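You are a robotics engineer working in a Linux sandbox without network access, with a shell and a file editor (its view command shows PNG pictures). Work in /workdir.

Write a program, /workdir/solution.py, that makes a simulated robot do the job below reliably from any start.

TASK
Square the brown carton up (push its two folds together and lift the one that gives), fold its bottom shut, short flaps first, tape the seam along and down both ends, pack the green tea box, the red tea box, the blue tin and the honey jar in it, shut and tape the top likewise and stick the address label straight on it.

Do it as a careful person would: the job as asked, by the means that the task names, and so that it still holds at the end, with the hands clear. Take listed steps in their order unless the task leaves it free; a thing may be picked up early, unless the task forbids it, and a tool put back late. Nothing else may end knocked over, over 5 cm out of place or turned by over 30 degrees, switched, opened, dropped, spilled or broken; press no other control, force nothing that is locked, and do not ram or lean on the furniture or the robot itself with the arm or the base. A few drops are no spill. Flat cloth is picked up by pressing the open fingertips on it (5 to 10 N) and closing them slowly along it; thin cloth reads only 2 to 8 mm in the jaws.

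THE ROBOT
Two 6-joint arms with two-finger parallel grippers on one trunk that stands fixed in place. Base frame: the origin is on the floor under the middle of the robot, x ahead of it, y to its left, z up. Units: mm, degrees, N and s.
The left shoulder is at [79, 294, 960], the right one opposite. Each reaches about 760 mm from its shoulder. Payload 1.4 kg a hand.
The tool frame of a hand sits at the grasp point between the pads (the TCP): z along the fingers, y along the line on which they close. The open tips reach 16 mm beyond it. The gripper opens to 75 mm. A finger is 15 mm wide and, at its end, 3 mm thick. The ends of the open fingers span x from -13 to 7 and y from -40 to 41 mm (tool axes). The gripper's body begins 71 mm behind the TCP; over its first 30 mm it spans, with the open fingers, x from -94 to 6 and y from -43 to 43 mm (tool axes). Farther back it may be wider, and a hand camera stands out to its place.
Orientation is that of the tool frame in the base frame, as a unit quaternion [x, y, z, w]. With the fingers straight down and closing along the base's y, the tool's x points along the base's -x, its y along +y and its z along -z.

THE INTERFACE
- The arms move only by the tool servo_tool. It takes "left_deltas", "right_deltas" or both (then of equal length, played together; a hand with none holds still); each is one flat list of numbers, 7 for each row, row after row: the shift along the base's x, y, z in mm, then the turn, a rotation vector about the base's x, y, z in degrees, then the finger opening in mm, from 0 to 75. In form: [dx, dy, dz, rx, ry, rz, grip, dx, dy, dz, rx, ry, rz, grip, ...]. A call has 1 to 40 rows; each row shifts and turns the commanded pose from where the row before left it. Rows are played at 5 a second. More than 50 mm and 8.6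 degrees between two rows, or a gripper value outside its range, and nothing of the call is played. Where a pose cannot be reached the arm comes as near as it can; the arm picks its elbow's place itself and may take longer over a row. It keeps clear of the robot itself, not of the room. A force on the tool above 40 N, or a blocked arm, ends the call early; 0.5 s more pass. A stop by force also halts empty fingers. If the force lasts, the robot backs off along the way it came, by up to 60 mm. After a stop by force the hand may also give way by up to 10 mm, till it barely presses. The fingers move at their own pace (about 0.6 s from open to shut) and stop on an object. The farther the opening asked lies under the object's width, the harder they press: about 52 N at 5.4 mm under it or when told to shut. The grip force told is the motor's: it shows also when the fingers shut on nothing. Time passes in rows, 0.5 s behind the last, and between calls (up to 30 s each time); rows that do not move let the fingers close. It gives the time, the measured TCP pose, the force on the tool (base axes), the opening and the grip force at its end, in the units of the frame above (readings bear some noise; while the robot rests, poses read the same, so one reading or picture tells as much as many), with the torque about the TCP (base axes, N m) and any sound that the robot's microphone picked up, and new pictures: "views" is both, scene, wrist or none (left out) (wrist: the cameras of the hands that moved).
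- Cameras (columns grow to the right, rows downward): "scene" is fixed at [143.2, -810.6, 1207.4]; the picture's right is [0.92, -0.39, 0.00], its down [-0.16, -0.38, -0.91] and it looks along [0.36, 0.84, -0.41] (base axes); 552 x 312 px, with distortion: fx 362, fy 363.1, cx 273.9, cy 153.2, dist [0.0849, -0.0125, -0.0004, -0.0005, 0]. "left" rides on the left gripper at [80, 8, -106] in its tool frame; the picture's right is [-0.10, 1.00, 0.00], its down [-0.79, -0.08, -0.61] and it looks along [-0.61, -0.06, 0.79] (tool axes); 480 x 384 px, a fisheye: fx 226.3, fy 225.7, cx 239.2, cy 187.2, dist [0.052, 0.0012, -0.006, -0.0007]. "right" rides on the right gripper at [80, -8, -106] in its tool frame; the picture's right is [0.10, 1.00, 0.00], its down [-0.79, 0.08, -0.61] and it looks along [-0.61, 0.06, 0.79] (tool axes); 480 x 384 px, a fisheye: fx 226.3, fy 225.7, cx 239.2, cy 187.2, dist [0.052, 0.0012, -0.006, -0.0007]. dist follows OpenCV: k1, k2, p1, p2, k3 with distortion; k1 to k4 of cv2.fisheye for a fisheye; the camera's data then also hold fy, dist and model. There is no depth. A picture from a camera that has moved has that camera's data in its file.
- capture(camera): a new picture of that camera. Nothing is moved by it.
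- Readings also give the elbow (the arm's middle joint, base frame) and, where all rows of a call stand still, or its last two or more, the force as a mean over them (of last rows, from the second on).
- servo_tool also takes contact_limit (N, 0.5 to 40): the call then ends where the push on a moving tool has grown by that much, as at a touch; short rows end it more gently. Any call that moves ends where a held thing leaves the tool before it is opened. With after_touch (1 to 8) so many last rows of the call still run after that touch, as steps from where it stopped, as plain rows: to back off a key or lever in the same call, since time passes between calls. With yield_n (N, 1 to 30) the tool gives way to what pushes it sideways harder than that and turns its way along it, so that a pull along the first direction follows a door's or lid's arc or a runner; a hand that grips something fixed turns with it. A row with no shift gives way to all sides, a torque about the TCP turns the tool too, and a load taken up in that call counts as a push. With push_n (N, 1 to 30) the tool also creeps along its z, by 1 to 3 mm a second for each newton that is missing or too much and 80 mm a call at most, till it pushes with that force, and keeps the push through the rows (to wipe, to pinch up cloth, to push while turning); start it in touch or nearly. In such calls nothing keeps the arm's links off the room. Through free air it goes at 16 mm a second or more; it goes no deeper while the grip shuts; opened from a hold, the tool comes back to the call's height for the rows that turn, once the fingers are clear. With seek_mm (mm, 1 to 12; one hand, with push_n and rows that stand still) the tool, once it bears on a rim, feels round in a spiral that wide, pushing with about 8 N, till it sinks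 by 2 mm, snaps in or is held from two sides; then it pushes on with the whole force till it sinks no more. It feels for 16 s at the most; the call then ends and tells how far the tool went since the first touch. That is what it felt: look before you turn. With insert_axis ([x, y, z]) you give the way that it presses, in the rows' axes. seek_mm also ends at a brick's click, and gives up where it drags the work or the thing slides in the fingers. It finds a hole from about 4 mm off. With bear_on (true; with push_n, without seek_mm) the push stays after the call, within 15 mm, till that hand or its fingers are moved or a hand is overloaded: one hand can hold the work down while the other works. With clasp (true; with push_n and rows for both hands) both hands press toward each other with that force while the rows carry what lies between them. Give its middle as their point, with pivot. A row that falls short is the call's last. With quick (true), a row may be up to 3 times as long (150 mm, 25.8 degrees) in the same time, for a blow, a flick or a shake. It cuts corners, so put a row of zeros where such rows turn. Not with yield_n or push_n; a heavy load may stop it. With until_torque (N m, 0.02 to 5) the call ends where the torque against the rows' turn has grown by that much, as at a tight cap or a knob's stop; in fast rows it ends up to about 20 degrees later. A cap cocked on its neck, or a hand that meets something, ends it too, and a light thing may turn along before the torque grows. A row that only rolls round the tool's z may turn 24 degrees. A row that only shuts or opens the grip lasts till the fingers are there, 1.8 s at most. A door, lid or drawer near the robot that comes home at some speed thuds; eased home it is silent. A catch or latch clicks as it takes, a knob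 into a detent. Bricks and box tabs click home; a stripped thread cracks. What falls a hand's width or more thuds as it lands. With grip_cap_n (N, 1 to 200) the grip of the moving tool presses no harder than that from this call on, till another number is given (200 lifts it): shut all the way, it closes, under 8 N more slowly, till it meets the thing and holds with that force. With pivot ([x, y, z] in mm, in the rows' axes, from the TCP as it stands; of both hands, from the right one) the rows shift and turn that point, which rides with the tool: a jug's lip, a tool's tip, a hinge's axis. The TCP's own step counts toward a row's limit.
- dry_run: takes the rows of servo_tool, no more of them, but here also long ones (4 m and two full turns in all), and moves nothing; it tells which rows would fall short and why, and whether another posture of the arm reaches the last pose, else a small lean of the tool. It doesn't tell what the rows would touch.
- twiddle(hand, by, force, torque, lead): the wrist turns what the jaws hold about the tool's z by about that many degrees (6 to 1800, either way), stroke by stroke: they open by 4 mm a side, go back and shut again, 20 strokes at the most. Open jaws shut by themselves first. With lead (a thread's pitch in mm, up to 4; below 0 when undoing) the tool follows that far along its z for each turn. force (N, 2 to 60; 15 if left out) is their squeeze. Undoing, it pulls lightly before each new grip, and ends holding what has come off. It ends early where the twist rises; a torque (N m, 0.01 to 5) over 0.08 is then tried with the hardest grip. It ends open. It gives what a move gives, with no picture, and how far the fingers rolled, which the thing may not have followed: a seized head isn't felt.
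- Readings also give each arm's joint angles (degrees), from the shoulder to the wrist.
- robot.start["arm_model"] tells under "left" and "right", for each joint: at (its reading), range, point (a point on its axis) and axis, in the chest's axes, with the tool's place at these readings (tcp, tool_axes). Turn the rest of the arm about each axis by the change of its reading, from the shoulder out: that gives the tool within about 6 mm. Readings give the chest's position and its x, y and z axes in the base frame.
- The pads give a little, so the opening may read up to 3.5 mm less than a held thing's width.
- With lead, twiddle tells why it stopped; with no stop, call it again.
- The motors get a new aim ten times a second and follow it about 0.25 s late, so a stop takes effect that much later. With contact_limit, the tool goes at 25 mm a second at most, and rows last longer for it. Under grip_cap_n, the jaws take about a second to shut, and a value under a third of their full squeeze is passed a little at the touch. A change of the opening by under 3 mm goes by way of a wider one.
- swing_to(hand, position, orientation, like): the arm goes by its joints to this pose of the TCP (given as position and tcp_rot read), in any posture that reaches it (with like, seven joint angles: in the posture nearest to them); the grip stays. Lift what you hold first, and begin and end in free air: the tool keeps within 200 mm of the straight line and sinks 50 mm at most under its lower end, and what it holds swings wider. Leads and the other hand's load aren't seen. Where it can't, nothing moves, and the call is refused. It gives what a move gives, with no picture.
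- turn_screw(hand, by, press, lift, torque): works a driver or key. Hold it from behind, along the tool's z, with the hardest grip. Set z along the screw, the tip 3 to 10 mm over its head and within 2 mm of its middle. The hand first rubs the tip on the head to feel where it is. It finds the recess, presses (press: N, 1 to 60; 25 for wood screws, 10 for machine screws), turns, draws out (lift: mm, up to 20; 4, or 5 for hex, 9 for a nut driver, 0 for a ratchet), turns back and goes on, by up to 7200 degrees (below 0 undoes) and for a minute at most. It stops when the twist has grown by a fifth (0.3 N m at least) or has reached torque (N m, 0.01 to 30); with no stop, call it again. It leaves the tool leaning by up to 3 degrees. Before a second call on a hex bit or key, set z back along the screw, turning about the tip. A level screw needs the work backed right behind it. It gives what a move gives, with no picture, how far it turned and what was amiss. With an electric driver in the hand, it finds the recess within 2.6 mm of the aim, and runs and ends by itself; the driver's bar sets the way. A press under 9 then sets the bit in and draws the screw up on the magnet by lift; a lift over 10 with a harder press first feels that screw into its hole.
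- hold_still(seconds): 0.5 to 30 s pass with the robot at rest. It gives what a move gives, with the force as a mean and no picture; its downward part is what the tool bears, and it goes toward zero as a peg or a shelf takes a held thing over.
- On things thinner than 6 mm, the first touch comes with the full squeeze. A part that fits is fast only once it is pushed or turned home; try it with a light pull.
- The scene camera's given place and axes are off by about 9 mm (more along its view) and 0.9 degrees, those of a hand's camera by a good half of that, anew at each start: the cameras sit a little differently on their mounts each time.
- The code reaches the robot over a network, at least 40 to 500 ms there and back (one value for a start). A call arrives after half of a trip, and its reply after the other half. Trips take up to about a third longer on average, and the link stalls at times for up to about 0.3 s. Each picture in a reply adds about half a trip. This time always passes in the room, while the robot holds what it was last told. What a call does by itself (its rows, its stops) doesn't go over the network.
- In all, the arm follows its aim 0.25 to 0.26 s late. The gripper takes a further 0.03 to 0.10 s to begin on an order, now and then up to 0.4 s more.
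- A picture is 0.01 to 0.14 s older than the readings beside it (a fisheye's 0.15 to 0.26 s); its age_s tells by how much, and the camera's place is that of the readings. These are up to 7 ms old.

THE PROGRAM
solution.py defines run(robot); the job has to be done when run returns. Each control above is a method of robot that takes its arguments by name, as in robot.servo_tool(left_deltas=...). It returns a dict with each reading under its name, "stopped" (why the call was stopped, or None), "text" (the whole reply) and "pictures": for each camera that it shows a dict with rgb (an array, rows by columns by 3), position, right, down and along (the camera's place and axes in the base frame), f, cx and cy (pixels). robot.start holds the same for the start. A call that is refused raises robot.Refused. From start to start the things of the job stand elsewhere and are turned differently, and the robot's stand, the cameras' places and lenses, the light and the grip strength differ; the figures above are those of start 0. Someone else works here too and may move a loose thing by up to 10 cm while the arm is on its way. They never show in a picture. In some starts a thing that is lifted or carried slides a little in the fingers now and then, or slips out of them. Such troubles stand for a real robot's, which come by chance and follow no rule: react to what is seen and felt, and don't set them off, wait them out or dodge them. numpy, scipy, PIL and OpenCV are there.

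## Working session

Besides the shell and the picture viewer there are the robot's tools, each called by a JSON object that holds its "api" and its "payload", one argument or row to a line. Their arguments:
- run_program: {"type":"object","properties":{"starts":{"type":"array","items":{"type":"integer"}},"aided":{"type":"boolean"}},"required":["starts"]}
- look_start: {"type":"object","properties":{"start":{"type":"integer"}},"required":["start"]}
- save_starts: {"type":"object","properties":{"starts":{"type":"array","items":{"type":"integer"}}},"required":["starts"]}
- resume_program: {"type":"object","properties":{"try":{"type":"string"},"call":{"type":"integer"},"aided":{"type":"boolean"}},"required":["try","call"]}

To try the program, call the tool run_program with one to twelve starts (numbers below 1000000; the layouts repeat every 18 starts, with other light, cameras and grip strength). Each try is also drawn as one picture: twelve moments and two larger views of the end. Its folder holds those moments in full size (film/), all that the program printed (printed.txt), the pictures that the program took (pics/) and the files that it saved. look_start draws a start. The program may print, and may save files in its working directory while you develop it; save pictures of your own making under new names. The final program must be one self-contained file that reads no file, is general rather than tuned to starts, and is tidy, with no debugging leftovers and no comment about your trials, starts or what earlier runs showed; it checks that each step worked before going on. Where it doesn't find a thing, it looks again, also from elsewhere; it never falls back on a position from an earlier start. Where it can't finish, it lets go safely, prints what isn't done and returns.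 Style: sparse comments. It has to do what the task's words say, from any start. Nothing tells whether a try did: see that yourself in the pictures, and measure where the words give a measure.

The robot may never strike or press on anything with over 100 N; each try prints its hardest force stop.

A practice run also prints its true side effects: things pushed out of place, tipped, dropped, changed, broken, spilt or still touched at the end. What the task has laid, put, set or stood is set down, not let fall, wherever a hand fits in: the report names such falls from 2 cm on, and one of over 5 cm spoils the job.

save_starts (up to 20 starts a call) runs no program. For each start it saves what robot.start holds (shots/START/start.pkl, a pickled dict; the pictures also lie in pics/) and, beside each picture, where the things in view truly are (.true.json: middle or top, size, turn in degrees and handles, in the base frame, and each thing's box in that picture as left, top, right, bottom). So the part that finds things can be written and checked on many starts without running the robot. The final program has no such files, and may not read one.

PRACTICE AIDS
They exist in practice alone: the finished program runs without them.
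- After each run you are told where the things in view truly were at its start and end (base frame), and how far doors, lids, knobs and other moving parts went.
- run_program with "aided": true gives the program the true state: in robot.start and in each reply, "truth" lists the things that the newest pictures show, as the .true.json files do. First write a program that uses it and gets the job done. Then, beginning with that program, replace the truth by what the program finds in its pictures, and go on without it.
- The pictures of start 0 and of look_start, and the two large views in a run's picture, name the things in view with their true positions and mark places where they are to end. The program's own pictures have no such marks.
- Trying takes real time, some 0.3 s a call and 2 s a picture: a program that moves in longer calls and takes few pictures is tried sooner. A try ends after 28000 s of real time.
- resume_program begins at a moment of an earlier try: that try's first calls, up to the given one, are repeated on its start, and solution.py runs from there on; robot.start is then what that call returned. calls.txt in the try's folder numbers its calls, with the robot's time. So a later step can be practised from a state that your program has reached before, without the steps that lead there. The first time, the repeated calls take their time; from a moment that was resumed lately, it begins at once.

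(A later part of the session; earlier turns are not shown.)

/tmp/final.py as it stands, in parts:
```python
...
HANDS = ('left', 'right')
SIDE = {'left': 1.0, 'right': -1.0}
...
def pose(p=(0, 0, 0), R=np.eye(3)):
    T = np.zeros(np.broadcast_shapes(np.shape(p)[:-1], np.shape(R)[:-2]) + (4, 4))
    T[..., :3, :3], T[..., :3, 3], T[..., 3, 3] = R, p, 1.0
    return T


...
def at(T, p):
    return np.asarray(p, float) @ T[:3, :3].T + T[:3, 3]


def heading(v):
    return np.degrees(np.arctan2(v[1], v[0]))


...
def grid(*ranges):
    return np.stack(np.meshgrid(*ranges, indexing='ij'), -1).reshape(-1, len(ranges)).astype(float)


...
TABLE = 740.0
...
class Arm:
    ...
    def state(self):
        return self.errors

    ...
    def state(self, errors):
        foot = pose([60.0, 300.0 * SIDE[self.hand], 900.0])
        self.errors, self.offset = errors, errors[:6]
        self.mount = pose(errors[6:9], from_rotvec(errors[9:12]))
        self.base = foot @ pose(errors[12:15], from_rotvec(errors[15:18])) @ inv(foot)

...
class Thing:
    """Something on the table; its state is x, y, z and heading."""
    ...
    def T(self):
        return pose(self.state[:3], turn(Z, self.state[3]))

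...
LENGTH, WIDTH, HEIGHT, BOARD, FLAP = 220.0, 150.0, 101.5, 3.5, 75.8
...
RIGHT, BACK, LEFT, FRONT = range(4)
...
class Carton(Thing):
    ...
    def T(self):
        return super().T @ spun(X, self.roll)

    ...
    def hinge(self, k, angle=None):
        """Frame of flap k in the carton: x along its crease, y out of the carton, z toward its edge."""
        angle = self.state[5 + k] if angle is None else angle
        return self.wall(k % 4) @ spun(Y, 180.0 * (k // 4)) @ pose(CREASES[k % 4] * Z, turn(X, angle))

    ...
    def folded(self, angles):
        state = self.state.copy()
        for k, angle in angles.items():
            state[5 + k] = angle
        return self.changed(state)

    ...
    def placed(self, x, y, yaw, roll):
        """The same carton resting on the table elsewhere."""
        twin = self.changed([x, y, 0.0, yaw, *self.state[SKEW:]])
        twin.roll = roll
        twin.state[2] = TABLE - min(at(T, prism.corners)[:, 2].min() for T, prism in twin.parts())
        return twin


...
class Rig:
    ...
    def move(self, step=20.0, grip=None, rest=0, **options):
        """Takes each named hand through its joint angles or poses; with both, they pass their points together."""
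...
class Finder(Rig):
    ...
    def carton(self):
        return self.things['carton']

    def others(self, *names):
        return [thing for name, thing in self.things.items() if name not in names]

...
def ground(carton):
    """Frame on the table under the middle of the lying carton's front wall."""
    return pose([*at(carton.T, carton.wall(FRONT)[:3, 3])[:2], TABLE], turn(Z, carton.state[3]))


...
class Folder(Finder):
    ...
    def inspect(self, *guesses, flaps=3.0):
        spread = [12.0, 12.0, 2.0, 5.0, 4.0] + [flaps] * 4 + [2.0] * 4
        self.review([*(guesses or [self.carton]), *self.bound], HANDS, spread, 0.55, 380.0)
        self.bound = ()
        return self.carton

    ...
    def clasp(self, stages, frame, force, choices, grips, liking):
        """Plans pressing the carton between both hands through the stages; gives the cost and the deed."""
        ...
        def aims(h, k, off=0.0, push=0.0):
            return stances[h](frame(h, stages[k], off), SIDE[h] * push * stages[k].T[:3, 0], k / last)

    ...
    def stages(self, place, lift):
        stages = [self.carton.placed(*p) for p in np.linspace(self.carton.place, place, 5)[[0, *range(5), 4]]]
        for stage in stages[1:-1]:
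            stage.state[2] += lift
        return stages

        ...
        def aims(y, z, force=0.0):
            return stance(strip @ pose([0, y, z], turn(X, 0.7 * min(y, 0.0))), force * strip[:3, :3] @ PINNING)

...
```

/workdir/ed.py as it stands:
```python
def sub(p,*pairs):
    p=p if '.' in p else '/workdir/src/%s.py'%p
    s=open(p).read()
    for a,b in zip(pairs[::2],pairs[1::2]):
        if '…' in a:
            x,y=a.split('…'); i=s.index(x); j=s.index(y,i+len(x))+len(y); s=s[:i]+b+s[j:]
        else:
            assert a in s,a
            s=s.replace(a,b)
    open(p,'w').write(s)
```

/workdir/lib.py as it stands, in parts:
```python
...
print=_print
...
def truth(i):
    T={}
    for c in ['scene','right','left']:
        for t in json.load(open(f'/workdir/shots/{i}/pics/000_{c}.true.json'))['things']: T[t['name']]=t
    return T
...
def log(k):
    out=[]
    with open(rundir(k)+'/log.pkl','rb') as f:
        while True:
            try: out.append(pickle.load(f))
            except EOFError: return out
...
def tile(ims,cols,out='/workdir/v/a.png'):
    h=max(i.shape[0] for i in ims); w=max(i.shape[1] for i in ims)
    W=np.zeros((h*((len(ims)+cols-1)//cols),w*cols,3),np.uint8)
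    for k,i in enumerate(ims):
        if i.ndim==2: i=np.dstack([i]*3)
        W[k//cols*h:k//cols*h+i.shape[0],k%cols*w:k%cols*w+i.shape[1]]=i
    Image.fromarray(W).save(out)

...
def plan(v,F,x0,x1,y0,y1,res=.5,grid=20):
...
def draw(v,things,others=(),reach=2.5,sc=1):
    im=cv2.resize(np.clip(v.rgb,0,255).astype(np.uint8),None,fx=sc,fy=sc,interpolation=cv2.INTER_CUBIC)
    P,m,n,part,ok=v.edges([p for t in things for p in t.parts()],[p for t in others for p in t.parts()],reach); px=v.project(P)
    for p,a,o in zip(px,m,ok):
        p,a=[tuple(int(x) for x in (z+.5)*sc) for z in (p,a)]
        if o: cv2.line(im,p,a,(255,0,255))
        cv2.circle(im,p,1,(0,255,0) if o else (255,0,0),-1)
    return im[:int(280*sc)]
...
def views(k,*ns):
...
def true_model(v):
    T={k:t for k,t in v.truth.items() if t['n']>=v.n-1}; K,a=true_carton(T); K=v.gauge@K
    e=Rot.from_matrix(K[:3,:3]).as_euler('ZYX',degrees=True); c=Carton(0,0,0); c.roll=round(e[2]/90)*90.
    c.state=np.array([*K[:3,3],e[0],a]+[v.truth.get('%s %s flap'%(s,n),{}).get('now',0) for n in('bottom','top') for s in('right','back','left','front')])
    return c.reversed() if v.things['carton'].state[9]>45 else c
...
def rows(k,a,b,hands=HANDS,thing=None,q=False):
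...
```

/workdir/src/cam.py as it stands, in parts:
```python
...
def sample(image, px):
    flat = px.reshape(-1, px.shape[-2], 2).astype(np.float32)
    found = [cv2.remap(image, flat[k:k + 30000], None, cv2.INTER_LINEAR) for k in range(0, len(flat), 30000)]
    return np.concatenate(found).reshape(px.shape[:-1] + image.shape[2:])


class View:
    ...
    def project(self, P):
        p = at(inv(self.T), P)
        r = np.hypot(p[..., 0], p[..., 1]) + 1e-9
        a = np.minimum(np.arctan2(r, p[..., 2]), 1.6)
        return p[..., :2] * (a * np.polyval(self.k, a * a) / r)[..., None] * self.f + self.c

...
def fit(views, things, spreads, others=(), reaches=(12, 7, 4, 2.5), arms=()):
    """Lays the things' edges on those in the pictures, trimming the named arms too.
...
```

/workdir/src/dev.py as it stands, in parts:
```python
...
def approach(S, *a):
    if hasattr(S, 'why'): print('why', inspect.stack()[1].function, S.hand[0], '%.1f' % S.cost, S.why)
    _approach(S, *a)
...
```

```bash
cd /workdir && sed -n '1,/^def fit/p' src/cam.py
```

```text
CARD_RGB = np.array([160.0, 127.0, 89.0])
FINGER_RGB = np.array([1.083, 1.0, 0.9])
COLOURS = {  # hue, its half range, least and most saturation, least and most brightness
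    TEAL: (180, 60, 0.025, 0.3, 45, 210),
    CARD: (-57, 13, 0.27, 0.56, 28, 300),
    GREEN: (-135, 27, 0.13, 2.0, 20, 300),
    RED: (-8, 22, 0.22, 2.0, 30, 300),
    GOLD: (-84, 19, 0.2, 2.0, 85, 300),
    BLUE: (125, 28, 0.17, 2.0, 12, 150),
    WHITE: (0, 999, -1.0, 0.17, 165, 300),
    DARK: (0, 999, -1.0, 0.12, 1, 88),
    TAPE: (-63, 14, 0.55, 2.0, 35, 300),
}


def likeness(rgb, colour):
    hue, half, pale, deep, dim, bright = COLOURS[colour]
    r, g, b = np.moveaxis(np.log(rgb + 10.0), -1, 0)
    tint, depth, light = heading([r - g, b - g]), np.hypot(r - g, b - g), np.log(rgb.max(-1) + 1.0)
    inside = np.min([(half - np.abs(wrap(tint - hue))) / 8.0, (depth - pale) / 0.05, (deep - depth) / 0.05,
                     (light - np.log(dim)) / 0.25, (np.log(bright) - light) / 0.25], 0)
    glare = 0.6 * (rgb.min(-1) > 190) * (colour in (GREEN, RED, GOLD))
    return np.maximum(np.clip(0.5 + inside, 0, 1), glare).astype(np.float32)


def sample(image, px):
    flat = px.reshape(-1, px.shape[-2], 2).astype(np.float32)
    found = [cv2.remap(image, flat[k:k + 30000], None, cv2.INTER_LINEAR) for k in range(0, len(flat), 30000)]
    return np.concatenate(found).reshape(px.shape[:-1] + image.shape[2:])


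class View:
    """A picture from a hand's fisheye; clear marks where it shows something other than the robot."""

    def __init__(self, pic, arm, q, balls, radii):
        self.arm, self.q = arm, q
        self.raw = cv2.GaussianBlur(np.asarray(pic['rgb'], np.float32), (0, 0), 0.6)
        self.f = np.array([pic['f'], pic['fy']], float)
        self.c = np.array([pic['cx'], pic['cy']], float)
        self.k = np.r_[pic['dist'][::-1], 1.0]
        R = Rot.from_matrix(np.column_stack([pic['right'], pic['down'], pic['along']])).as_matrix()
        self.lens = inv(chain(arm.hand, q)[0]) @ pose(pic['position'], R)
        self.T = self.place()
        rows, columns = self.raw.shape[:2]
        px = np.stack(np.meshgrid(np.arange(1.5, columns, 4), np.arange(1.5, rows, 4)), -1)
        way = balls - self.T[:3, 3]
        far = np.linalg.norm(way, axis=1)
        seen = far > radii + 45.0
        hidden = (self.rays(px) @ way[seen].T > np.sqrt(far[seen] ** 2 - (radii[seen] + 7.0) ** 2)).any(-1)
        clear = ~hidden & (np.linalg.norm(px - self.c, axis=-1) < 1.08 * self.f[0]) & (px[..., 1] < 0.72 * rows)
        clear = cv2.erode(clear.astype(np.float32), None, borderValue=0)
        self.clear = cv2.resize(clear, (columns, rows), interpolation=cv2.INTER_NEAREST)

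    def place(self):
        return self.arm.tool(self.q) @ self.lens @ self.arm.mount

    @property
    def rgb(self):
        return self.raw * self.arm.gain

    def project(self, P):
        p = at(inv(self.T), P)
        r = np.hypot(p[..., 0], p[..., 1]) + 1e-9
        a = np.minimum(np.arctan2(r, p[..., 2]), 1.6)
        return p[..., :2] * (a * np.polyval(self.k, a * a) / r)[..., None] * self.f + self.c

    def rays(self, px):
        d = (px - self.c) / self.f
        a = bent = np.linalg.norm(d, axis=-1, keepdims=True) + 1e-9
        for _ in range(6):
            a = bent / np.polyval(self.k, a * a)
        return np.concatenate([d / bent * np.sin(a), np.cos(a)], -1) @ self.T[:3, :3].T

    def rims(self, parts, others, inset):
        """Unhidden points on the rims of the faces turned to the camera, with the directions out of and along
        the rim, their parts and colours, and whether the same colour lies behind them."""
        eye, found = self.T[:3, 3], [np.zeros((0, 11))]
        for k, (T, prism) in enumerate(parts):
            facing = unit(at(inv(T), eye) - prism.corners.mean(0))[2]
            if prism.colour is not None and abs(facing) > 0.2:
                P = at(T, prism.rim + Z * (prism.high if facing > 0 else prism.low))
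                out = prism.out @ T[:3, :3].T
                found.append(np.column_stack([P, out, np.cross(T[:3, 2], out), np.full((len(P), 2), (k, prism.colour))]))
        P, out, along, tags = np.split(np.vstack(found), [3, 6, 9], 1)
        part, colour = tags.T.astype(int)
        rays = P + np.array([0.0, -inset, inset])[:, None, None] * out - eye
        far = np.linalg.norm(rays, axis=-1)
        depth = np.array([prism.cast(at(inv(T), eye), rays / far[..., None] @ T[:3, :3]) for T, prism in [*parts, *others]])
        met = np.array([prism.colour for _, prism in [*parts, *others]])[depth.argmin(0)]
        behind, own = depth.min(0) - far, depth.argmin(0) == part
        alike = np.isfinite(behind[2]) & (met[2] == colour) & ~own[2]
        keep = (behind[0] > -1.5) & own[1] & (behind[2] > np.where(alike, 8.0, -12.0))
        return [a[keep] for a in (P, out, along, part, colour, alike)]

    def edges(self, parts, others, reach):
        """For rim points of the parts, the edge that the picture shows within reach pixels."""
        rims = self.rims(parts, others, 3.0)
        shown = sample(self.clear, self.project(rims[0])) > 0.9 if len(rims[0]) else []
        P, out, along, part, colour, alike = [a[shown] for a in rims]
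        px = self.project(P)
        normal = (self.project(P + along) - px)[:, ::-1] * [1, -1]
        normal *= np.sign(((self.project(P + out) - px) * normal).sum(1))[:, None] / (np.hypot(*normal.T)[:, None] + 1e-9)
        if not len(P):
            return P, px, normal, part, np.zeros(0, bool)
        s = np.arange(-reach - 4.0, reach + 4.1, 0.5)
        rgb = sample(self.rgb, px[:, None] + s[:, None] * normal[:, None])
        slope = gaussian_filter1d(rgb, 1.6, axis=1, order=1)
        slope = np.linalg.norm(slope - 0.6 * slope.mean(-1, keepdims=True), axis=-1)
        like = np.zeros(slope.shape)
        for c in np.unique(colour):
            like[colour == c] = gaussian_filter1d(likeness(rgb[colour == c], c), 2.0, axis=1)
        score = np.sqrt(slope) * np.roll(like, 5, 1) * (1.0 - np.where(alike, 0.2, 0.8)[:, None] * np.roll(like, -6, 1))
        score *= (slope >= np.roll(slope, 1, 1)) & (slope > np.roll(slope, -1, 1)) & (np.abs(s) <= reach)
        i, k = np.arange(len(P)), (score * (1.0 - 0.5 * (s / reach) ** 2)).argmax(1).clip(1, len(s) - 2)
        a, b, c = slope[i, k - 1], slope[i, k], slope[i, k + 1]
        off = s[k] + 0.25 * np.clip((a - c) / (a - 2 * b + c - 1e-6), -1, 1)
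        return P, px + off[:, None] * normal, normal, part, (score[i, k] > 0.6) & (b > 1.8)


def motions(frames, count, step=0.05):
    """How frames move in the base frame with each of count numbers."""
    back = inv(frames(np.zeros(count)))
    return np.array([(frames(step * e) @ back - np.eye(4))[..., :3, :] / step for e in np.eye(count)])


def fit(views, things, spreads, others=(), reaches=(12, 7, 4, 2.5), arms=()):
```

```bash
cd /workdir && sed -n '/== s5/,/== s6/p' runs/069_start35/out.txt | cut -c1-150; cat > t.py <<'E'
from lib import *
V=views((69,35)); print([v.n for v in V if 300<v.n<350])
W=[v for v in V if v.n in (337,339,474,476)]
tile([draw(v,[W[-1].things['carton']]) for v in W],2)
E
python3 t.py
```

```text
#308 t823 == s5 [90 90 90 90 90]
#333 t907 lead 2.6 dC[0 -27 -7][88 21 -21] lw90
#339 t918 == s6 [90 -1 0 -2 28] dC[1 -2 -1][-0 0 -0] lw90
[302, 304, 306, 308, 321, 324, 337, 339, 344]
```

View /workdir/v/a.png

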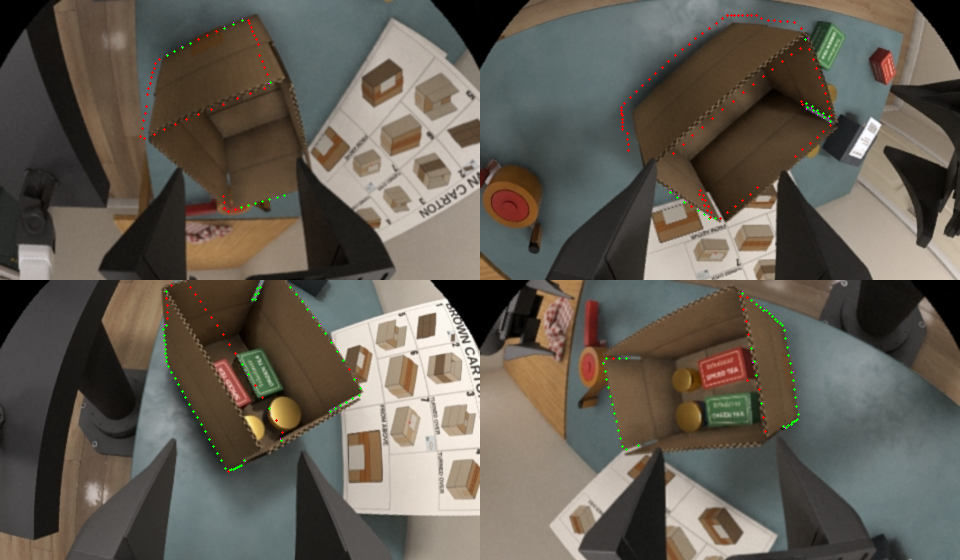

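```bash
cd /workdir && cat > t.py <<'E'
from lib import *
import sys
from multiprocessing import Pool
def f(s):
  V=views((69,s)); out=[]
  for a,b in zip(V,V[1:]):
    if a.n>100 and b.n-a.n<=3 and a.arm is not b.arm and 'carton' in a.things and not a.things['carton'].roll:
        try: c=true_model(b)
        except Exception: continue
        if c.roll or c.state[5:9].min()>85: continue
        c.state[2]=a.things['carton'].state[2]
        changes=[{}]+[{FRONT: 48, BACK: 48}] + [{LEFT: x, RIGHT: x} for x in (20, 45)] + [{k: x} for k in range(4) for x in (0, 25, 45, 70)]
        R=[]
        for ch in changes:
            t=c.folded(ch); sh,n=fit([a,b],[t],[[12,12,2,5,4]+[8]*4+[2]*4],[x for k,x in a.things.items() if k!='carton'],(14,9,6,4,2.5))[0]
            R.append((sh,n,np.abs(t.state-c.state)[5:9].max()))
        out.append((s,a.n,c.state[5:9],np.array(R)))
  return out
if __name__=='__main__':
  O=sum(Pool(2).map(f,(35,18,23,32,63,65)),[]); pickle.dump(O,open('/tmp/O.pkl','wb'))
  for s,n,st,R in O:
    w=R[R[:,2]>12]
    if len(w) and (w[:,0].max()>R[0,0]-.0 or w[:,1].max()>R[0,1] or R[0,0]<.75): print(s,n,st.round(),'true %.2f %d e%.0f'%tuple(R[0]),'wrong %.2f %d'%(w[:,0].max(),w[:,1].max()))
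  print(len(O))
E
time python3 t.py
```

```text
35 150 [51.  1. 92.  0.] true 0.75 130 e3 wrong 0.63 120
35 186 [86. 40. 92. 37.] true 0.79 173 e1 wrong 0.83 185
35 337 [-0.  2.  0.  1.] true 0.70 132 e3 wrong 0.76 135
35 456 [-0.  0.  0. -1.] true 0.82 139 e1 wrong 0.79 141
18 141 [2. 0. 0. 0.] true 0.68 138 e2 wrong 0.63 139
18 161 [1. 1. 0. 0.] true 0.70 143 e2 wrong 0.67 139
18 204 [50.  1. 92.  0.] true 0.70 159 e2 wrong 0.69 158
18 358 [-0.  1.  0.  1.] true 0.65 110 e4 wrong 0.60 105
18 391 [-0.  1.  0.  1.] true 0.65 86 e2 wrong 0.62 89
18 436 [-0.  1.  0. -0.] true 0.69 86 e2 wrong 0.72 91
18 460 [-1.  1.  0. -0.] true 0.71 100 e3 wrong 0.65 90
18 506 [-1.  1.  0. -1.] true 0.69 97 e5 wrong 0.65 92
18 541 [-1. -9.  0. -7.] true 0.79 88 e1 wrong 0.68 99
18 620 [86. 35. 94. 38.] true 0.78 140 e3 wrong 0.75 145
18 643 [87. 52. 94. 48.] true 0.74 194 e1 wrong 0.70 181
23 126 [-1.  0.  0.  0.] true 0.83 191 e2 wrong 0.83 176
23 228 [87. 52. 93. 45.] true 0.80 163 e8 wrong 0.81 181
23 271 [87. 53. 93. 52.] true 0.81 194 e1 wrong 0.79 211
23 287 [86. 42. 93. 47.] true 0.74 133 e1 wrong 0.73 134
23 385 [86. 43. 93. 48.] true 0.85 199 e1 wrong 0.85 190
32 106 [1. 0. 0. 0.] true 0.73 150 e2 wrong 0.68 148
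32 169 [49.  0. 99. -1.] true 0.69 118 e3 wrong 0.59 109
32 205 [85. 35. 93. 37.] true 0.67 142 e1 wrong 0.69 149
32 229 [87. 52. 93. 48.] true 0.73 178 e1 wrong 0.71 193
32 344 [-0.  1.  0.  1.] true 0.68 109 e2 wrong 0.66 110
32 367 [-0.  1.  0.  1.] true 0.78 118 e2 wrong 0.73 120
32 438 [-0.  0.  0. -0.] true 0.73 122 e2 wrong 0.70 120
32 492 [-0.  0.  0. -1.] true 0.72 120 e3 wrong 0.74 122
32 507 [-0.  0.  0. -1.] true 0.70 89 e1 wrong 0.66 88
32 585 [86. 35. 92. 38.] true 0.78 131 e2 wrong 0.72 133
63 370 [-0.  1.  0.  0.] true 0.72 145 e3 wrong 0.68 146
63 475 [-0. -0.  0. -0.] true 0.81 106 e2 wrong 0.81 103
63 595 [86. 40. 93. 43.] true 0.73 158 e2 wrong 0.70 152
65 176 [ 1. -1.  0.  0.] true 0.71 134 e2 wrong 0.68 138
65 195 [ 1. -1.  0.  0.] true 0.73 143 e1 wrong 0.72 141
65 400 [0. 1. 0. 1.] true 0.71 123 e3 wrong 0.75 121
65 414 [0. 1. 1. 1.] true 0.69 115 e3 wrong 0.74 115
65 418 [0. 1. 1. 1.] true 0.72 122 e3 wrong 0.76 120
65 463 [0. 1. 1. 1.] true 0.71 124 e3 wrong 0.74 119
65 487 [-0.  1.  1.  1.] true 0.59 101 e1 wrong 0.62 101
65 513 [-0.  1.  1. -1.] true 0.64 116 e2 wrong 0.67 116
65 534 [-0. -1.  1. -1.] true 0.66 116 e3 wrong 0.68 114
65 547 [-0. -1.  1. -1.] true 0.69 122 e2 wrong 0.68 114
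76
real	3m32.856s
user	6m32.541s
sys	0m1.249s
```

```bash
cd /workdir && cat > t.py <<'E'
from lib import *
import matplotlib; matplotlib.use('Agg'); import matplotlib.pyplot as plt
E
python3 t.py 2>&1 | tail -1; cat > t.py <<'E'
from lib import *
ims=[]
for s,ns in ((35,(337,339)),(32,(205,207)),(65,(487,489))):
  for v in views((69,s),*ns):
    c=true_model(v); row=[]
    for k in range(4):
        n=(WIDTH,LENGTH)[k%2]/2-5; xs=np.arange(-n,n,1.); A=np.arange(-15,101,1.)
        P=np.array([at(c.T@c.hinge(k,a),grid(xs,[0],[FLAP])) for a in A])
        g=np.log(sample(v.rgb,v.project(P)).sum(-1)+10)
        i=int(c.state[5+k]+15); sp=np.abs(np.fft.rfft((g-gaussian_filter1d(g,4,axis=1))[max(0,i-3):i+4],2000,axis=1)).max(0)/len(xs); sp[:100]=0
        print(s,v.n,k,'%.0f period %.2f amp %.3f'%(c.state[5+k],2000/sp.argmax(),sp.max()),end=' | ')
        im=np.clip(sample(v.rgb,v.project(P))*1.5,0,255).astype(np.uint8); im[i,:3]=255; row.append(im)
    print(); ims.append(np.hstack(row))
tile(ims,1)
E
python3 t.py
```

```text
ModuleNotFoundError: No module named 'matplotlib'
35 337 0 -0 period 14.49 amp 0.019 | 35 337 1 2 period 7.75 amp 0.035 | 35 337 2 0 period 7.69 amp 0.101 | 35 337 3 1 period 7.69 amp 0.025 | 
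35 339 0 -0 period 7.60 amp 0.052 | 35 339 1 2 period 7.63 amp 0.039 | 35 339 2 0 period 7.66 amp 0.092 | 35 339 3 1 period 7.69 amp 0.147 | 
32 205 0 85 period 17.86 amp 0.042 | 32 205 1 35 period 7.66 amp 0.026 | 32 205 2 93 period 13.33 amp 0.022 | 32 205 3 37 period 7.69 amp 0.030 | 
32 207 0 85 period 20.00 amp 0.016 | 32 207 1 35 period 7.66 amp 0.082 | 32 207 2 93 period 18.18 amp 0.024 | 32 207 3 37 period 15.38 amp 0.023 | 
65 487 0 -0 period 7.66 amp 0.059 | 65 487 1 1 period 16.81 amp 0.032 | 65 487 2 1 period 7.69 amp 0.037 | 65 487 3 1 period 7.69 amp 0.084 | 
65 489 0 -0 period 12.66 amp 0.006 | 65 489 1 1 period 7.84 amp 0.015 | 65 489 2 1 period 7.72 amp 0.065 | 65 489 3 1 period 7.69 amp 0.014 | 
```

View /workdir/v/a.png

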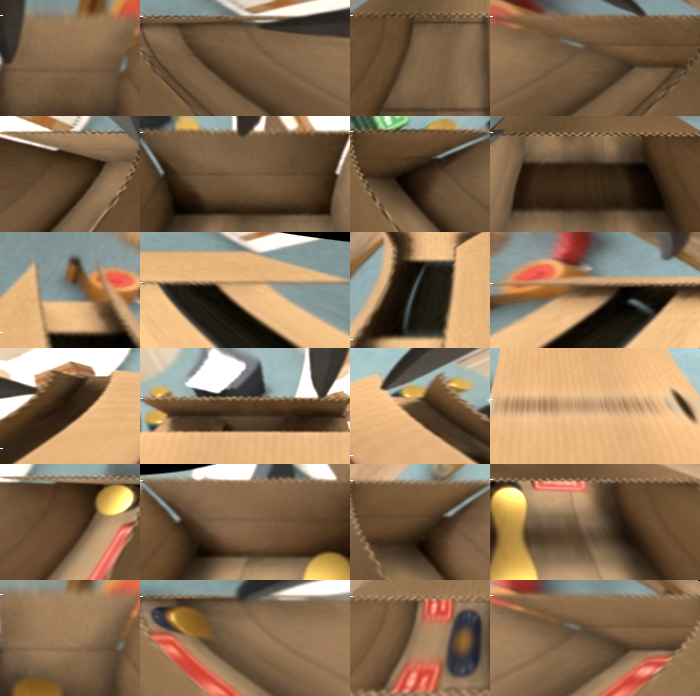

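```bash
cd /workdir && cat > t.py <<'E'
from lib import *
from multiprocessing import Pool
def fluting(views, carton, k):
    angles = np.arange(-20.0, 101.0, 0.75)
    xs = np.arange(-1.0, 1.0, 0.01) * ((WIDTH, LENGTH)[k % 2] / 2 - 6)
    P, total = np.array([at(carton.T @ carton.hinge(k, a), grid(xs, [0], [FLAP])) for a in angles]), 0.0
    for view in views:
        px = view.project(P)
        grey = np.log(sample(view.raw, px).sum(-1) + 30.0)
        wave = np.clip(grey - gaussian_filter1d(grey, 4.0), -0.1, 0.1) * sample(view.clear, px) * np.exp(2j * np.pi * xs / 7.68)
        total += gaussian_filter1d(np.abs(gaussian_filter1d(wave, 20/(xs[1]-xs[0]), mode='constant')).mean(1), 1.5)
    return angles[total.argmax()], total.max(), total[np.abs(angles-angles[total.argmax()])>10].max()
def f(s):
  V=views((69,s)); out=[]
  for a,b in zip(V,V[1:]):
    if a.n>100 and b.n-a.n<=3 and a.arm is not b.arm and 'carton' in a.things and not a.things['carton'].roll:
        try: c=true_model(b)
        except Exception: continue
        if c.roll: continue
        for k in range(4): out.append((s,a.n,k,c.state[5+k],*fluting([a,b],c,k)))
  return out
if __name__=='__main__':
  O=np.array(sum(Pool(2).map(f,(35,18,23,32,63,65,28,34,57,58)),[])); pickle.dump(O,open('/tmp/O.pkl','wb'))
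  err=O[:,4]-O[:,3]
  for lo,hi in ((0,.008),(.008,.012),(.012,.016),(.016,.02),(.02,.03),(.03,1)):
    m=(O[:,5]>lo)&(O[:,5]<=hi); print(lo,m.sum(),'bad',(np.abs(err[m])>8).sum(),'open',(O[m,3]<70).sum(),'sd %.1f'%np.median(np.abs(err[m])))
  for o in O[(np.abs(err)>8)&(O[:,5]>.012)][:25]: print(o[:5].round().astype(int),(1000*o[5:]).round())
E
time python3 t.py
```

```text
0 119 bad 113 open 12 sd 75.0
0.008 78 bad 63 open 13 sd 60.6
0.012 54 bad 39 open 8 sd 43.4
0.016 39 bad 17 open 12 sd 4.2
0.02 87 bad 5 open 75 sd 1.1
0.03 333 bad 0 open 333 sd 0.7
[ 35 150   2  92  19] [14. 14.]
[ 35 209   0  87  19] [15. 13.]
[ 35 209   2  92  21] [15. 12.]
[ 18 242   2  92  15] [14. 12.]
[ 18 323   2  92 -20] [12.  8.]
[ 18 583   2  94  12] [22. 20.]
[ 18 620   2  94  29] [16. 16.]
[ 18 643   0  87  26] [14. 14.]
[ 18 643   2  94  20] [13. 12.]
[ 18 763   2  94  81] [16. 14.]
[ 18 763   3  90  77] [13. 12.]
[ 23 167   2 100  64] [14. 12.]
[ 23 204   2  93  12] [15. 13.]
[ 23 228   2  93 -10] [19. 15.]
[ 23 271   0  87  43] [15. 12.]
[ 23 271   2  93  73] [13. 13.]
[ 23 287   0  86  42] [13. 13.]
[ 23 303   2  93  24] [14. 12.]
[ 23 385   0  86  23] [15. 14.]
[ 23 385   2  93  32] [13. 13.]
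[ 23 400   2  92  13] [17. 15.]
[ 32 169   2  99  32] [13. 12.]
[ 32 309   2  93 -13] [12.  8.]
[ 32 549   2  92  12] [22. 17.]
[ 32 585   2  92  15] [14. 14.]
real	0m30.015s
user	0m49.812s
sys	0m1.604s
```

```bash
cd /workdir && python3 - <<'E'
from ed import sub
sub('cam','''def search(views''','''def read_flaps(views, carton):
    """Resets the flaps whose fluted edges show elsewhere than thought, and tells whether there were any."""
    angles, before = np.arange(-20.0, 80.0, 0.75), carton.state.copy()
    for k in range(4):
        xs = np.arange(-1.0, 1.0, 0.01) * ((WIDTH, LENGTH)[k % 2] / 2 - 6)
        P, ripple = np.array([at(carton.T @ carton.hinge(k, a), grid(xs, [0], [FLAP])) for a in angles]), 0.0
        for view in views:
            px = view.project(P)
            grey = np.log(sample(view.raw, px).sum(-1) + 30.0)
            wave = np.clip(grey - gaussian_filter1d(grey, 4.0), -0.1, 0.1) * sample(view.clear, px) * np.exp(2j * np.pi * xs / FLUTE)
            ripple += gaussian_filter1d(np.abs(gaussian_filter1d(wave, 20 / (xs[1] - xs[0]), mode='constant')).mean(1), 1.5)
        if ripple.max() > max(0.025, 1.5 * ripple[np.abs(angles - np.clip(before[5 + k], -20, 80)) < 5.0].max()):
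            carton.state[5 + k] = angles[ripple.argmax()]
    return np.any(carton.state != before)


def search(views''')
sub('shape','LENGTH, WIDTH, HEIGHT, BOARD, FLAP = 220.0, 150.0, 101.5, 3.5, 75.8','LENGTH, WIDTH, HEIGHT, BOARD, FLAP, FLUTE = 220.0, 150.0, 101.5, 3.5, 75.8, 7.68')
sub('find','''                share, count = fit(views, [thing], [spread], self.others(name), (14, 9, 6, 4, 2.5))[0]
''','''                for _ in range(2):
                    share, count = fit(views, [thing], [spread], self.others(name), (14, 9, 6, 4, 2.5))[0]
                    if name != 'carton' or thing.roll or not read_flaps(views, thing):
                        break
''')
sub('carton','''        changes = [{FRONT…flaps=8.0)''','''        return self.inspect(*guesses, carton.folded({k: min(48.0, carton.state[5 + k]) for k in (FRONT, BACK)}), flaps=8.0)''',
'''                stances[h].approach(aims(h, 0, 20.0), aims(h, 0, 9.0))
            self.move(6.0, **{h: [aims(h, 0), aims(h, 0, push=force)] for h in HANDS})''','''                stances[h].approach(aims(h, 0, 22.0), aims(h, 0, 13.0))
            self.move(4.0, **{h: [aims(h, 0, 9.0), aims(h, 0), aims(h, 0, push=force)] for h in HANDS})''',
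'''                return ground(carton) @ pose([75 - SIDE[h] * (189 + min(off, 9.0)), v, 2 * max(off, 9.0) - 19])
            yield self.clasp(self.stages(place, 8.0)''','''                risen = carton.state[2] - self.carton.placed(*place).state[2]
                return ground(carton) @ pose([75 - SIDE[h] * (189 + min(off, 9.0)), v, 2 * max(off, 9.0) - 18 + risen])
            yield self.clasp(self.stages(place, 6.0)''')
E
cat > t.py <<'E'
from lib import *
ims=[]
for s,lo,hi in ((23,300,490),(34,676,830)):
  V=[v for v in views((69,s)) if lo<v.n<hi and v.arm.hand=='right' and v.truth['tape gun']['n']>=v.n-1]
  V=[v for v in V if sample(v.clear,v.project(at(v.gauge,v.truth['tape gun']['centre'])[None]))[0]>.9 and np.linalg.norm(v.T[:3,3]-v.truth['tape gun']['centre'])<300]
  print([v.n for v in V])
  for v in V[::len(V)//3][:3]: ims.append(np.clip(v.rgb,0,255).astype(np.uint8)[:280,30:450])
tile(ims,3)
E
python3 t.py
```

```text
[321, 323, 335, 337, 404, 406, 422, 424, 436, 438, 477, 479, 481, 483, 485, 487]
[705, 707, 719, 721, 733, 735, 747, 749, 761, 763, 775, 777, 789, 791, 803, 805, 817, 819, 822]
```

View /workdir/v/a.png

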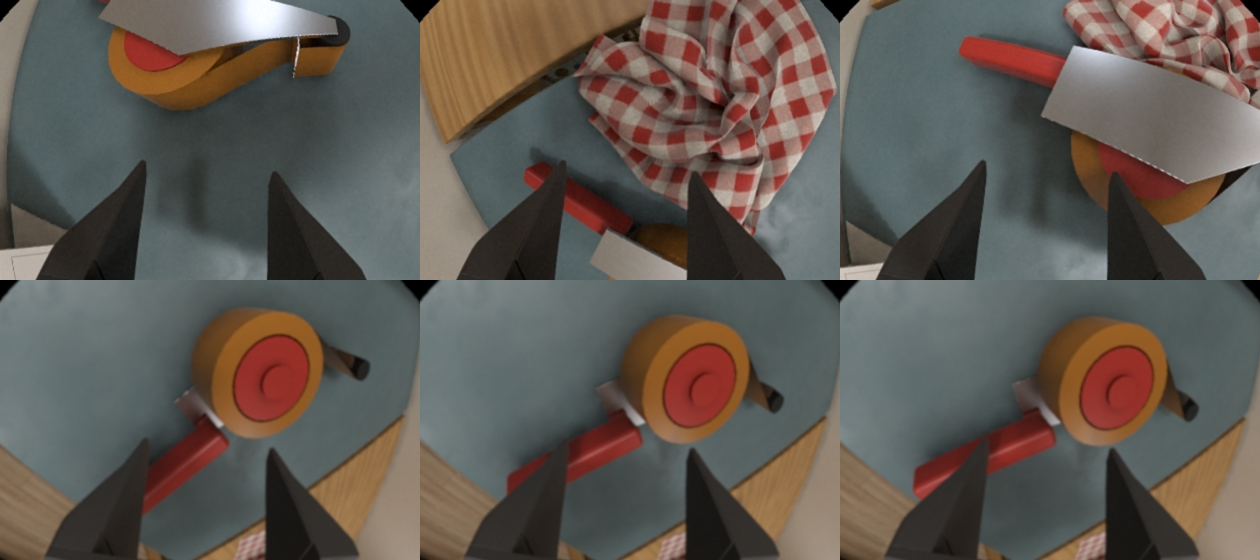

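```bash
cd /workdir && cat >> lib.py <<'E'
def true_gun(v):
    t=v.truth['tape gun']; return np.array([*at(v.gauge,t['centre'])[:2],TABLE,t['yaw']+heading(v.gauge[:3,0])])
E
cat > t.py <<'E'
from lib import *
ims=[]
l=None
for v in views((69,34)):
    if v.n>676 and 'tape gun' in v.things and not np.array_equal(l,v.things['tape gun'].state):
        l=v.things['tape gun'].state; print(v.n,l.round(),true_gun(v).round())
for v in views((69,23),323,335,337,483)+views((69,34),733,735):
    g=Thing('tape gun',true_gun(v)); print(v.n,g.state, v.truth['tape gun']['tilt'])
    if v.n<700: ims.append(cv2.resize(plan(v,pose([0,0,57])@g.T,-180,180,-90,90,.8),(450,225)))
    else: ims.append(cv2.resize(draw(v,[v.things['tape gun']]),(450,225)))
tile(ims,2)
E
python3 t.py; sed -n 42,54p lib.py
```

```text
687 [ 468. -432.  740.   24.] [ 514. -623.  740.   40.]
705 [ 497. -594.  740.   38.] [ 497. -608.  740.    9.]
719 [ 496. -588.  740.   39.] [ 496. -607.  740.    1.]
733 [ 494. -595.  740.   38.] [ 496. -608.  740.   -3.]
747 [ 495. -595.  740.   38.] [ 494. -603.  740.   -7.]
757 [ 526. -635.  740.   68.] [ 494. -603.  740.   -7.]
775 [ 494. -595.  740.   38.] [ 493. -602.  740.   -9.]
789 [ 497. -597.  740.   37.] [ 492. -601.  740.  -11.]
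803 [ 494. -592.  740.   38.] [ 488. -589.  740.  -19.]
817 [ 486. -605.  740.   32.] [ 488. -589.  740.  -19.]
822 [ 500. -616.  740.   31.] [ 488. -589.  740.  -19.]
323 [ 583.6 -604.5  740.   153.6] 176
335 [ 556.  -545.3  740.   134.6] 176
337 [ 556.  -545.3  740.   134.6] 176
483 [ 434.8 -566.5  740.   164.6] 176
733 [ 496.  -608.2  740.    -2.8] 0
735 [ 496.  -608.2  740.    -2.8] 0
def plan(v,F,x0,x1,y0,y1,res=.5,grid=20):
    xs=np.arange(x0,x1,res); ys=np.arange(y1,y0,-res)
    P=np.stack(list(np.meshgrid(xs,ys))+[np.zeros((len(ys),len(xs)))],-1)
    m=v.project(at(F,P)).astype(np.float32)
    im=cv2.remap(v.rgb,m[...,0],m[...,1],cv2.INTER_CUBIC)
    if grid:
        for x in range(int(np.ceil(x0/grid))*grid,x1,grid):
            cv2.putText(im,str(x),(int((x-x0)/res)-8,10),0,.35,(255,255,0))
            for y in range(int(np.ceil(y0/grid))*grid,y1,grid):
                cv2.circle(im,(int((x-x0)/res),int((y1-y)/res)),1,(0,255,0),-1)
                cv2.putText(im,str(y),(0,int((y1-y)/res)+3),0,.35,(255,255,0))
    return im
```

View /workdir/v/a.png

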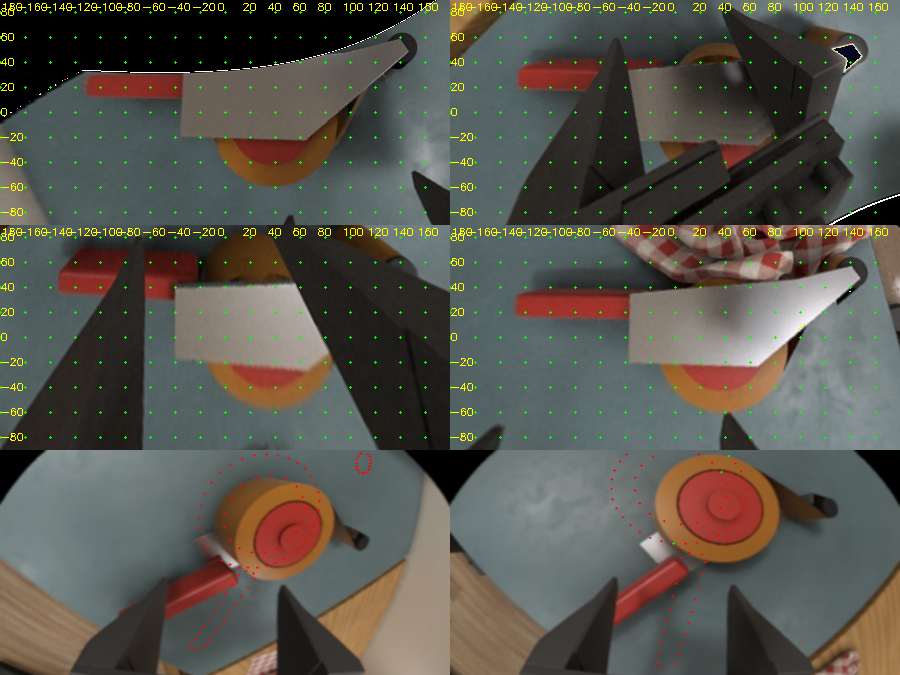

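```bash
cd /workdir && sed -n '/== s6/,$p' runs/069_start65/out.txt | cut -c1-170 | grep -v SLID| head -24; sed -n '/== s1 /,/== s2/p' runs/069_start65/out.txt | cut -c1-150 | grep -v " arc \(15\|30\|50\|70\|95\|115\|122\|127\) "; cat > t.py <<'E'
from lib import *
rows((69,65),402,424,['left'],'green tea box')
E
python3 t.py
```

```text
#402 t1033 == s6 [90 -3 -2 -2 32] dC[-1 -1 0][-0 0 1] lw90
#412 t1080 green tea box 50.4
#412 TROUBLE the left arm cannot reach [646 118 828] <lambda>:1935 stow:1859 relay:1822 pick:1770 <lambda>:1755 __call__:639 reach:691
#420 t1099 == s7 [90 -3 -3 -1 32] dC[0 -2 2][-0 0 -0] lw90
why pick l 28.3 0:room60=-2.0
#422 ['heard: thud, thud, thud, thud']
#430 t1119 red tea box 50.4
why put l 28.3 0:room60=-2.0
#438 t1132 set [0.9 -1 3.2] dC[0 -2 2][0 0 -0] lw90
#451 t1158 red tea box 50.4 dC[0 -2 2][-0 -0 -0] lw90
why put r 2.1 1:carton15=0.3
#458 t1174 set [-0.9 0.1 -4.2] dC[0 -2 2][0 0 -0] lw90
#465 t1191 == s8 [90 -4 -1 -1 33] dC[-2 -2 1][0 0 0] lw90
#474 t1216 blue tin 56.2 dC[-2 -2 1][-0 -0 0] lw90
#482 t1232 set [-1.2 0.3 -0.3] dC[-2 -1 1][0 0 0] rw90
#489 t1251 == s9 [90 -4 -1 -1 34] dC[-2 -1 -0][-0 0 0] lw90
#500 t1278 honey jar 45.0 dC[-2 -1 -0][0 -0 0] lw90
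why put r 2.3 1:carton35=0.2
#508 t1293 set [0.6 0.4 -2.5] dC[-1 -2 -0][-0 0 -0] rw90
#515 t1313 == s10 [90 -3 -1 -1 36] dC[-2 -1 -1][-0 0 -0] lw90
why deed r 2.1 0:J4=0.4
#525 TROUBLE a flap is not in the hand shut:1440 splay:1336 deed:1202
#540 TROUBLE the right arm cannot reach [498 -309 927] shut:1440 splay:1336 deed:1196 __call__:639 reach:691
why deed r 8.0 0:J4=0.4 1:rival=-0.5 5:carton48=-0.3
#38 t117 == s1 [2 0 0 0 0] dC[0 0 -0][0 -0 -0] lw2
#69 t211 att [57 52 -64] dC[1 0 2][0 0 -0] lw2
#83 ['stopped in row 13 (left hand): the arm was blocked (hand on something outside); the commanded pose is now the measured one']
#85 TROUBLE a move was cut short square:1291 erect:1262 pin:1244 move:715 play:732
#111 t305 att [57 52 -64]
#118 ['stopped in row 6 (left hand): the arm was blocked (hand on something outside); the commanded pose is now the measured one']
#120 TROUBLE a move was cut short square:1291 erect:1262 pin:1237 move:715 play:732
#131 t350 att [46 57 -68] dC[1 0 1][-0 0 -0] lw2
#142 t373 pin 8.5 7.3 1.6 dC[1 0 -1][-0 -1 -0] lw2
#146 t381 arc 0 [9.9 3.6 -2.2] [2.3 -7.5 -9.4] dC[-3 1 -2][0 -2 0] lw2
#155 t400 arc 131 [1.9 0.4 0.2] [5.2 -9.9 -9 ] dC[-2 2 -6][-0 -1 -0] lw129 rb4
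#156 t416 held r[-20 -102 129]
#163 t438 == s2 [84 -0 -0 -1 -1] dC[1 0 2][-0 -0 0] lw84
402 1033 l[382 -127 992][4 -4 -9]o75 [635 121 760] -61 t0
403 1066 l[382 -127 992][4 -4 -9]o75 [635 121 760] -61 t0
404 1070 l[648 113 826][4 -6 -7]o68 [635 121 760] -61 t0
405 1071 l[637 113 804][3 -6 -7]o68 [635 121 760] -61 t0
406 1072 l[643 112 814][3 -6 -7]o68 [635 121 760] -61 t0
407 1073 l[643 110 816][3 -6 -7]o68 [635 121 760] -61 t0
408 1075 l[651 106 795][3 -6 -7]o68 [635 121 760] -61 t0
409 1076 l[654 106 790][3 -6 -7]o68 [635 121 760] -61 t0
410 1076 l[648 107 788][3 -6 -7]o68 [633 121 760] -61 t0
411 1078 l[643 107 749][3 -6 -7]o68 [632 120 760] -61 t0
412 1080 l[648 107 753][3 -6 -7]o50 [632 119 760] -61 t0
413 1083 l[647 107 751][3 -6 -7]o50 [632 119 760] -61 t0
414 1084 l[647 107 751][3 -6 -7]o50 [632 119 760] -61 t0
415 1092 l[374 -144 995][4 -3 -8]o50 [366 -139 1006] -112 t63
416 1093 l[374 -144 995][4 -3 -8]o75 [371 -139 960] -131 t61
417 1095 l[376 -144 997][4 -3 -8]o75 [372 -140 960] -133 t61
418 1096 l[376 -144 997][4 -3 -8]o75 [372 -140 960] -133 t61
419 1098 l[376 -144 997][4 -3 -8]o75 [372 -140 960] -133 t61
420 1099 l[376 -144 997][4 -3 -8]o75 [372 -140 960] -133 t61
421 1102 l[376 -144 997][4 -3 -8]o75 [372 -140 960] -133 t60
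422 1110 l[529 137 826][4 6 -7]o68 [491 48 26] -160 t90
423 1110 l[521 142 812][4 6 -7]o68 [491 48 26] -160 t90
424 1111 l[526 139 821][4 6 -7]o68 [491 48 26] -160 t90
```

```bash
cd /workdir && cat > t.py <<'E'
from lib import *
rows((69,65),78,84,['left'],q=True)
rows((69,65),115,118,['left'],q=True)
rows((69,65),404,411,['left'],'green tea box',q=True)
rows((69,65),38,38,['left'])
E
python3 t.py; sed -n '/^LOW/,$p' src/kin.py; sed -n '/def solve/,/^    def [a-r]/p' src/body.py | head -24
```

```text
78 229 l[389 -269 771][4 -6 -7]o0[61 68 54 16 94 -12][0 -1 1 -1 0 0] [518 -362 746][-90 0 90]
79 230 l[389 -269 765][4 -6 -7]o0[61 69 55 13 94 -13][0 0 0 0 0 0] [518 -362 746][-90 0 90]
80 230 l[390 -267 756][4 -6 -7]o0[61 70 55 14 94 -13][0 0 0 -1 0 0] [518 -362 746][-90 0 90]
81 231 l[389 -267 755][4 -6 -7]o0[61 70 56 13 94 -13][0 -1 0 0 0 0] [518 -362 746][-90 0 90]
82 233 l[403 -270 758][5 -6 -6]o0[61 70 57 6 97 -17][0 1 0 -1 0 0] [520 -364 746][-90 0 90]
83 237 l[413 -265 760][5 -6 -6]o0[61 70 59 4 100 -17][0 3 3 8 -1 1] [520 -364 746][-90 0 90]
84 237 l[413 -264 760][5 -6 -6]o0[61 70 59 4 100 -16][0 0 0 0 0 0] [520 -364 746][-90 0 90]
115 313 l[399 -270 757][4 -6 -7]o0[59 72 50 17 88 -17][0 -1 -1 1 0 0] [518 -380 746][-96 0 90]
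116 314 l[398 -274 767][4 -6 -7]o0[59 71 50 16 88 -18][0 0 -1 1 0 0] [518 -380 746][-96 0 90]
117 317 l[424 -273 755][5 -6 -6]o0[59 74 51 8 93 -22][0 2 1 4 0 0] [518 -380 746][-96 0 90]
118 320 l[432 -270 760][5 -6 -6]o0[58 73 51 8 94 -22][0 3 2 8 -1 1] [518 -380 746][-96 0 90]
404 1070 l[648 113 826][4 -6 -7]o68[9 69 37 45 54 -38][0 3 -4 3 0 0] [635 121 760] -61 t0
405 1071 l[637 113 804][3 -6 -7]o68[9 73 34 49 54 -38][0 2 -3 2 0 0] [635 121 760] -61 t0
406 1072 l[643 112 814][3 -6 -7]o68[10 72 34 48 55 -38][0 1 -3 1 0 0] [635 121 760] -61 t0
407 1073 l[643 110 816][3 -6 -7]o68[10 72 34 48 55 -38][0 1 -4 2 0 0] [635 121 760] -61 t0
408 1075 l[651 106 795][3 -6 -7]o68[10 78 26 49 55 -38][0 2 -3 1 0 0] [635 121 760] -61 t0
409 1076 l[654 106 790][3 -6 -7]o68[10 79 25 49 54 -38][0 1 -2 1 0 0] [635 121 760] -61 t0
410 1076 l[648 107 788][3 -6 -7]o68[10 77 29 48 55 -38][0 2 -5 3 0 0] [633 121 760] -61 t0
411 1078 l[643 107 749][3 -6 -7]o68[10 79 34 42 55 -38][0 3 -5 2 0 0] [632 120 760] -61 t0
38 117 l[342 433 1025][2 1 -10]o75 [529 -323 746][-86 0 90]
LOW = np.array([-148.0, -88.0, 20.0, -88.0, 2.0, -118.0])
HIGH = np.array([173.0, 118.0, 175.0, 88.0, 178.0, 118.0])
STIFFNESS = np.array([80.0, 80.0, 80.0, 10.0, 10.0, 10.0])


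def chain(hand, q):
    """Tool pose, and each joint's point and axis, at the six joint angles."""
    s = SIDE[hand]
    q = np.moveaxis(np.asarray(q, float), -1, 0)
    R = turn(Z, -s * q[0])
    p1 = np.array([60.0, 300.0 * s, 960.0]) + 0.0 * R[..., 0]
    p2 = p1 + 20.0 * R[..., 0]
    p3 = p2 + 264.0 * (R @ turn(Y, q[1]))[..., 2]
    p4 = p3 + 252.2 * (R @ turn(Y, q[1] + q[2] - 13.76))[..., 2]
    R4 = R @ turn(Y, q[1] + q[2] + q[3])
    p5 = p4 + 74.0 * R4[..., 2]
    R5 = R4 @ turn(X, -s * (q[4] - 90.0))
    R6 = R5 @ turn(Z, -s * q[5])
    return (pose(p5 + R6 @ [44.0, 0.0, 166.2], R6), np.stack([p1, p2, p3, p4, p5, p5], -2),
            np.stack([-s * R[..., 2], R[..., 1], R[..., 1], R[..., 1], -s * R4[..., 0], -s * R5[..., 2]], -2))


def joints(hand, T):
    """Joint angles for a tool pose and their least margin in degrees (below 0: out of reach)."""
    s = SIDE[hand]
    w = np.moveaxis(T[..., :3, :] @ [-44.0, 0.0, -166.2, 1.0] - [60.0, 300.0 * s, 960.0], -1, 0)
    az = heading(w)
    M = turn(Z, -az) @ T[..., :3, :3]
    pitch = wrap(heading([M[..., 2, 2], M[..., 0, 2]]) - 135.0) + 135.0
    side = np.degrees(np.arcsin(np.clip(-M[..., 1, 2], -1, 1)))
    roll = heading([M[..., 1, 1], M[..., 1, 0]])
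    r, h = np.hypot(w[0], w[1]) - 20.0 - 74.0 * sd(pitch), w[2] - 74.0 * cd(pitch)
    c = (r * r + h * h - 264.0 ** 2 - 252.2 ** 2) / (2 * 264.0 * 252.2)
    bend = np.degrees(np.arccos(np.clip(c, -1, 1)))
    q2, q3 = heading([h, r]) - heading([264.0 + 252.2 * cd(bend), 252.2 * sd(bend)]), bend + 13.76
    q = np.stack([-s * az, q2, q3, pitch - q2 - q3, 90.0 - s * side, -s * roll], -1)
    return q, np.minimum(q - LOW, HIGH - q).min(-1) - 100.0 * np.maximum(0.0, c - 1.0)
    def solve(self, T):
        q, margin = joints(self.hand, inv(self.base) @ T)
        q = q - self.offset
        return q, np.minimum(np.minimum(q - LOW, HIGH - q).min(-1), margin + 5.0)

    def give(self, q, force, point):
```

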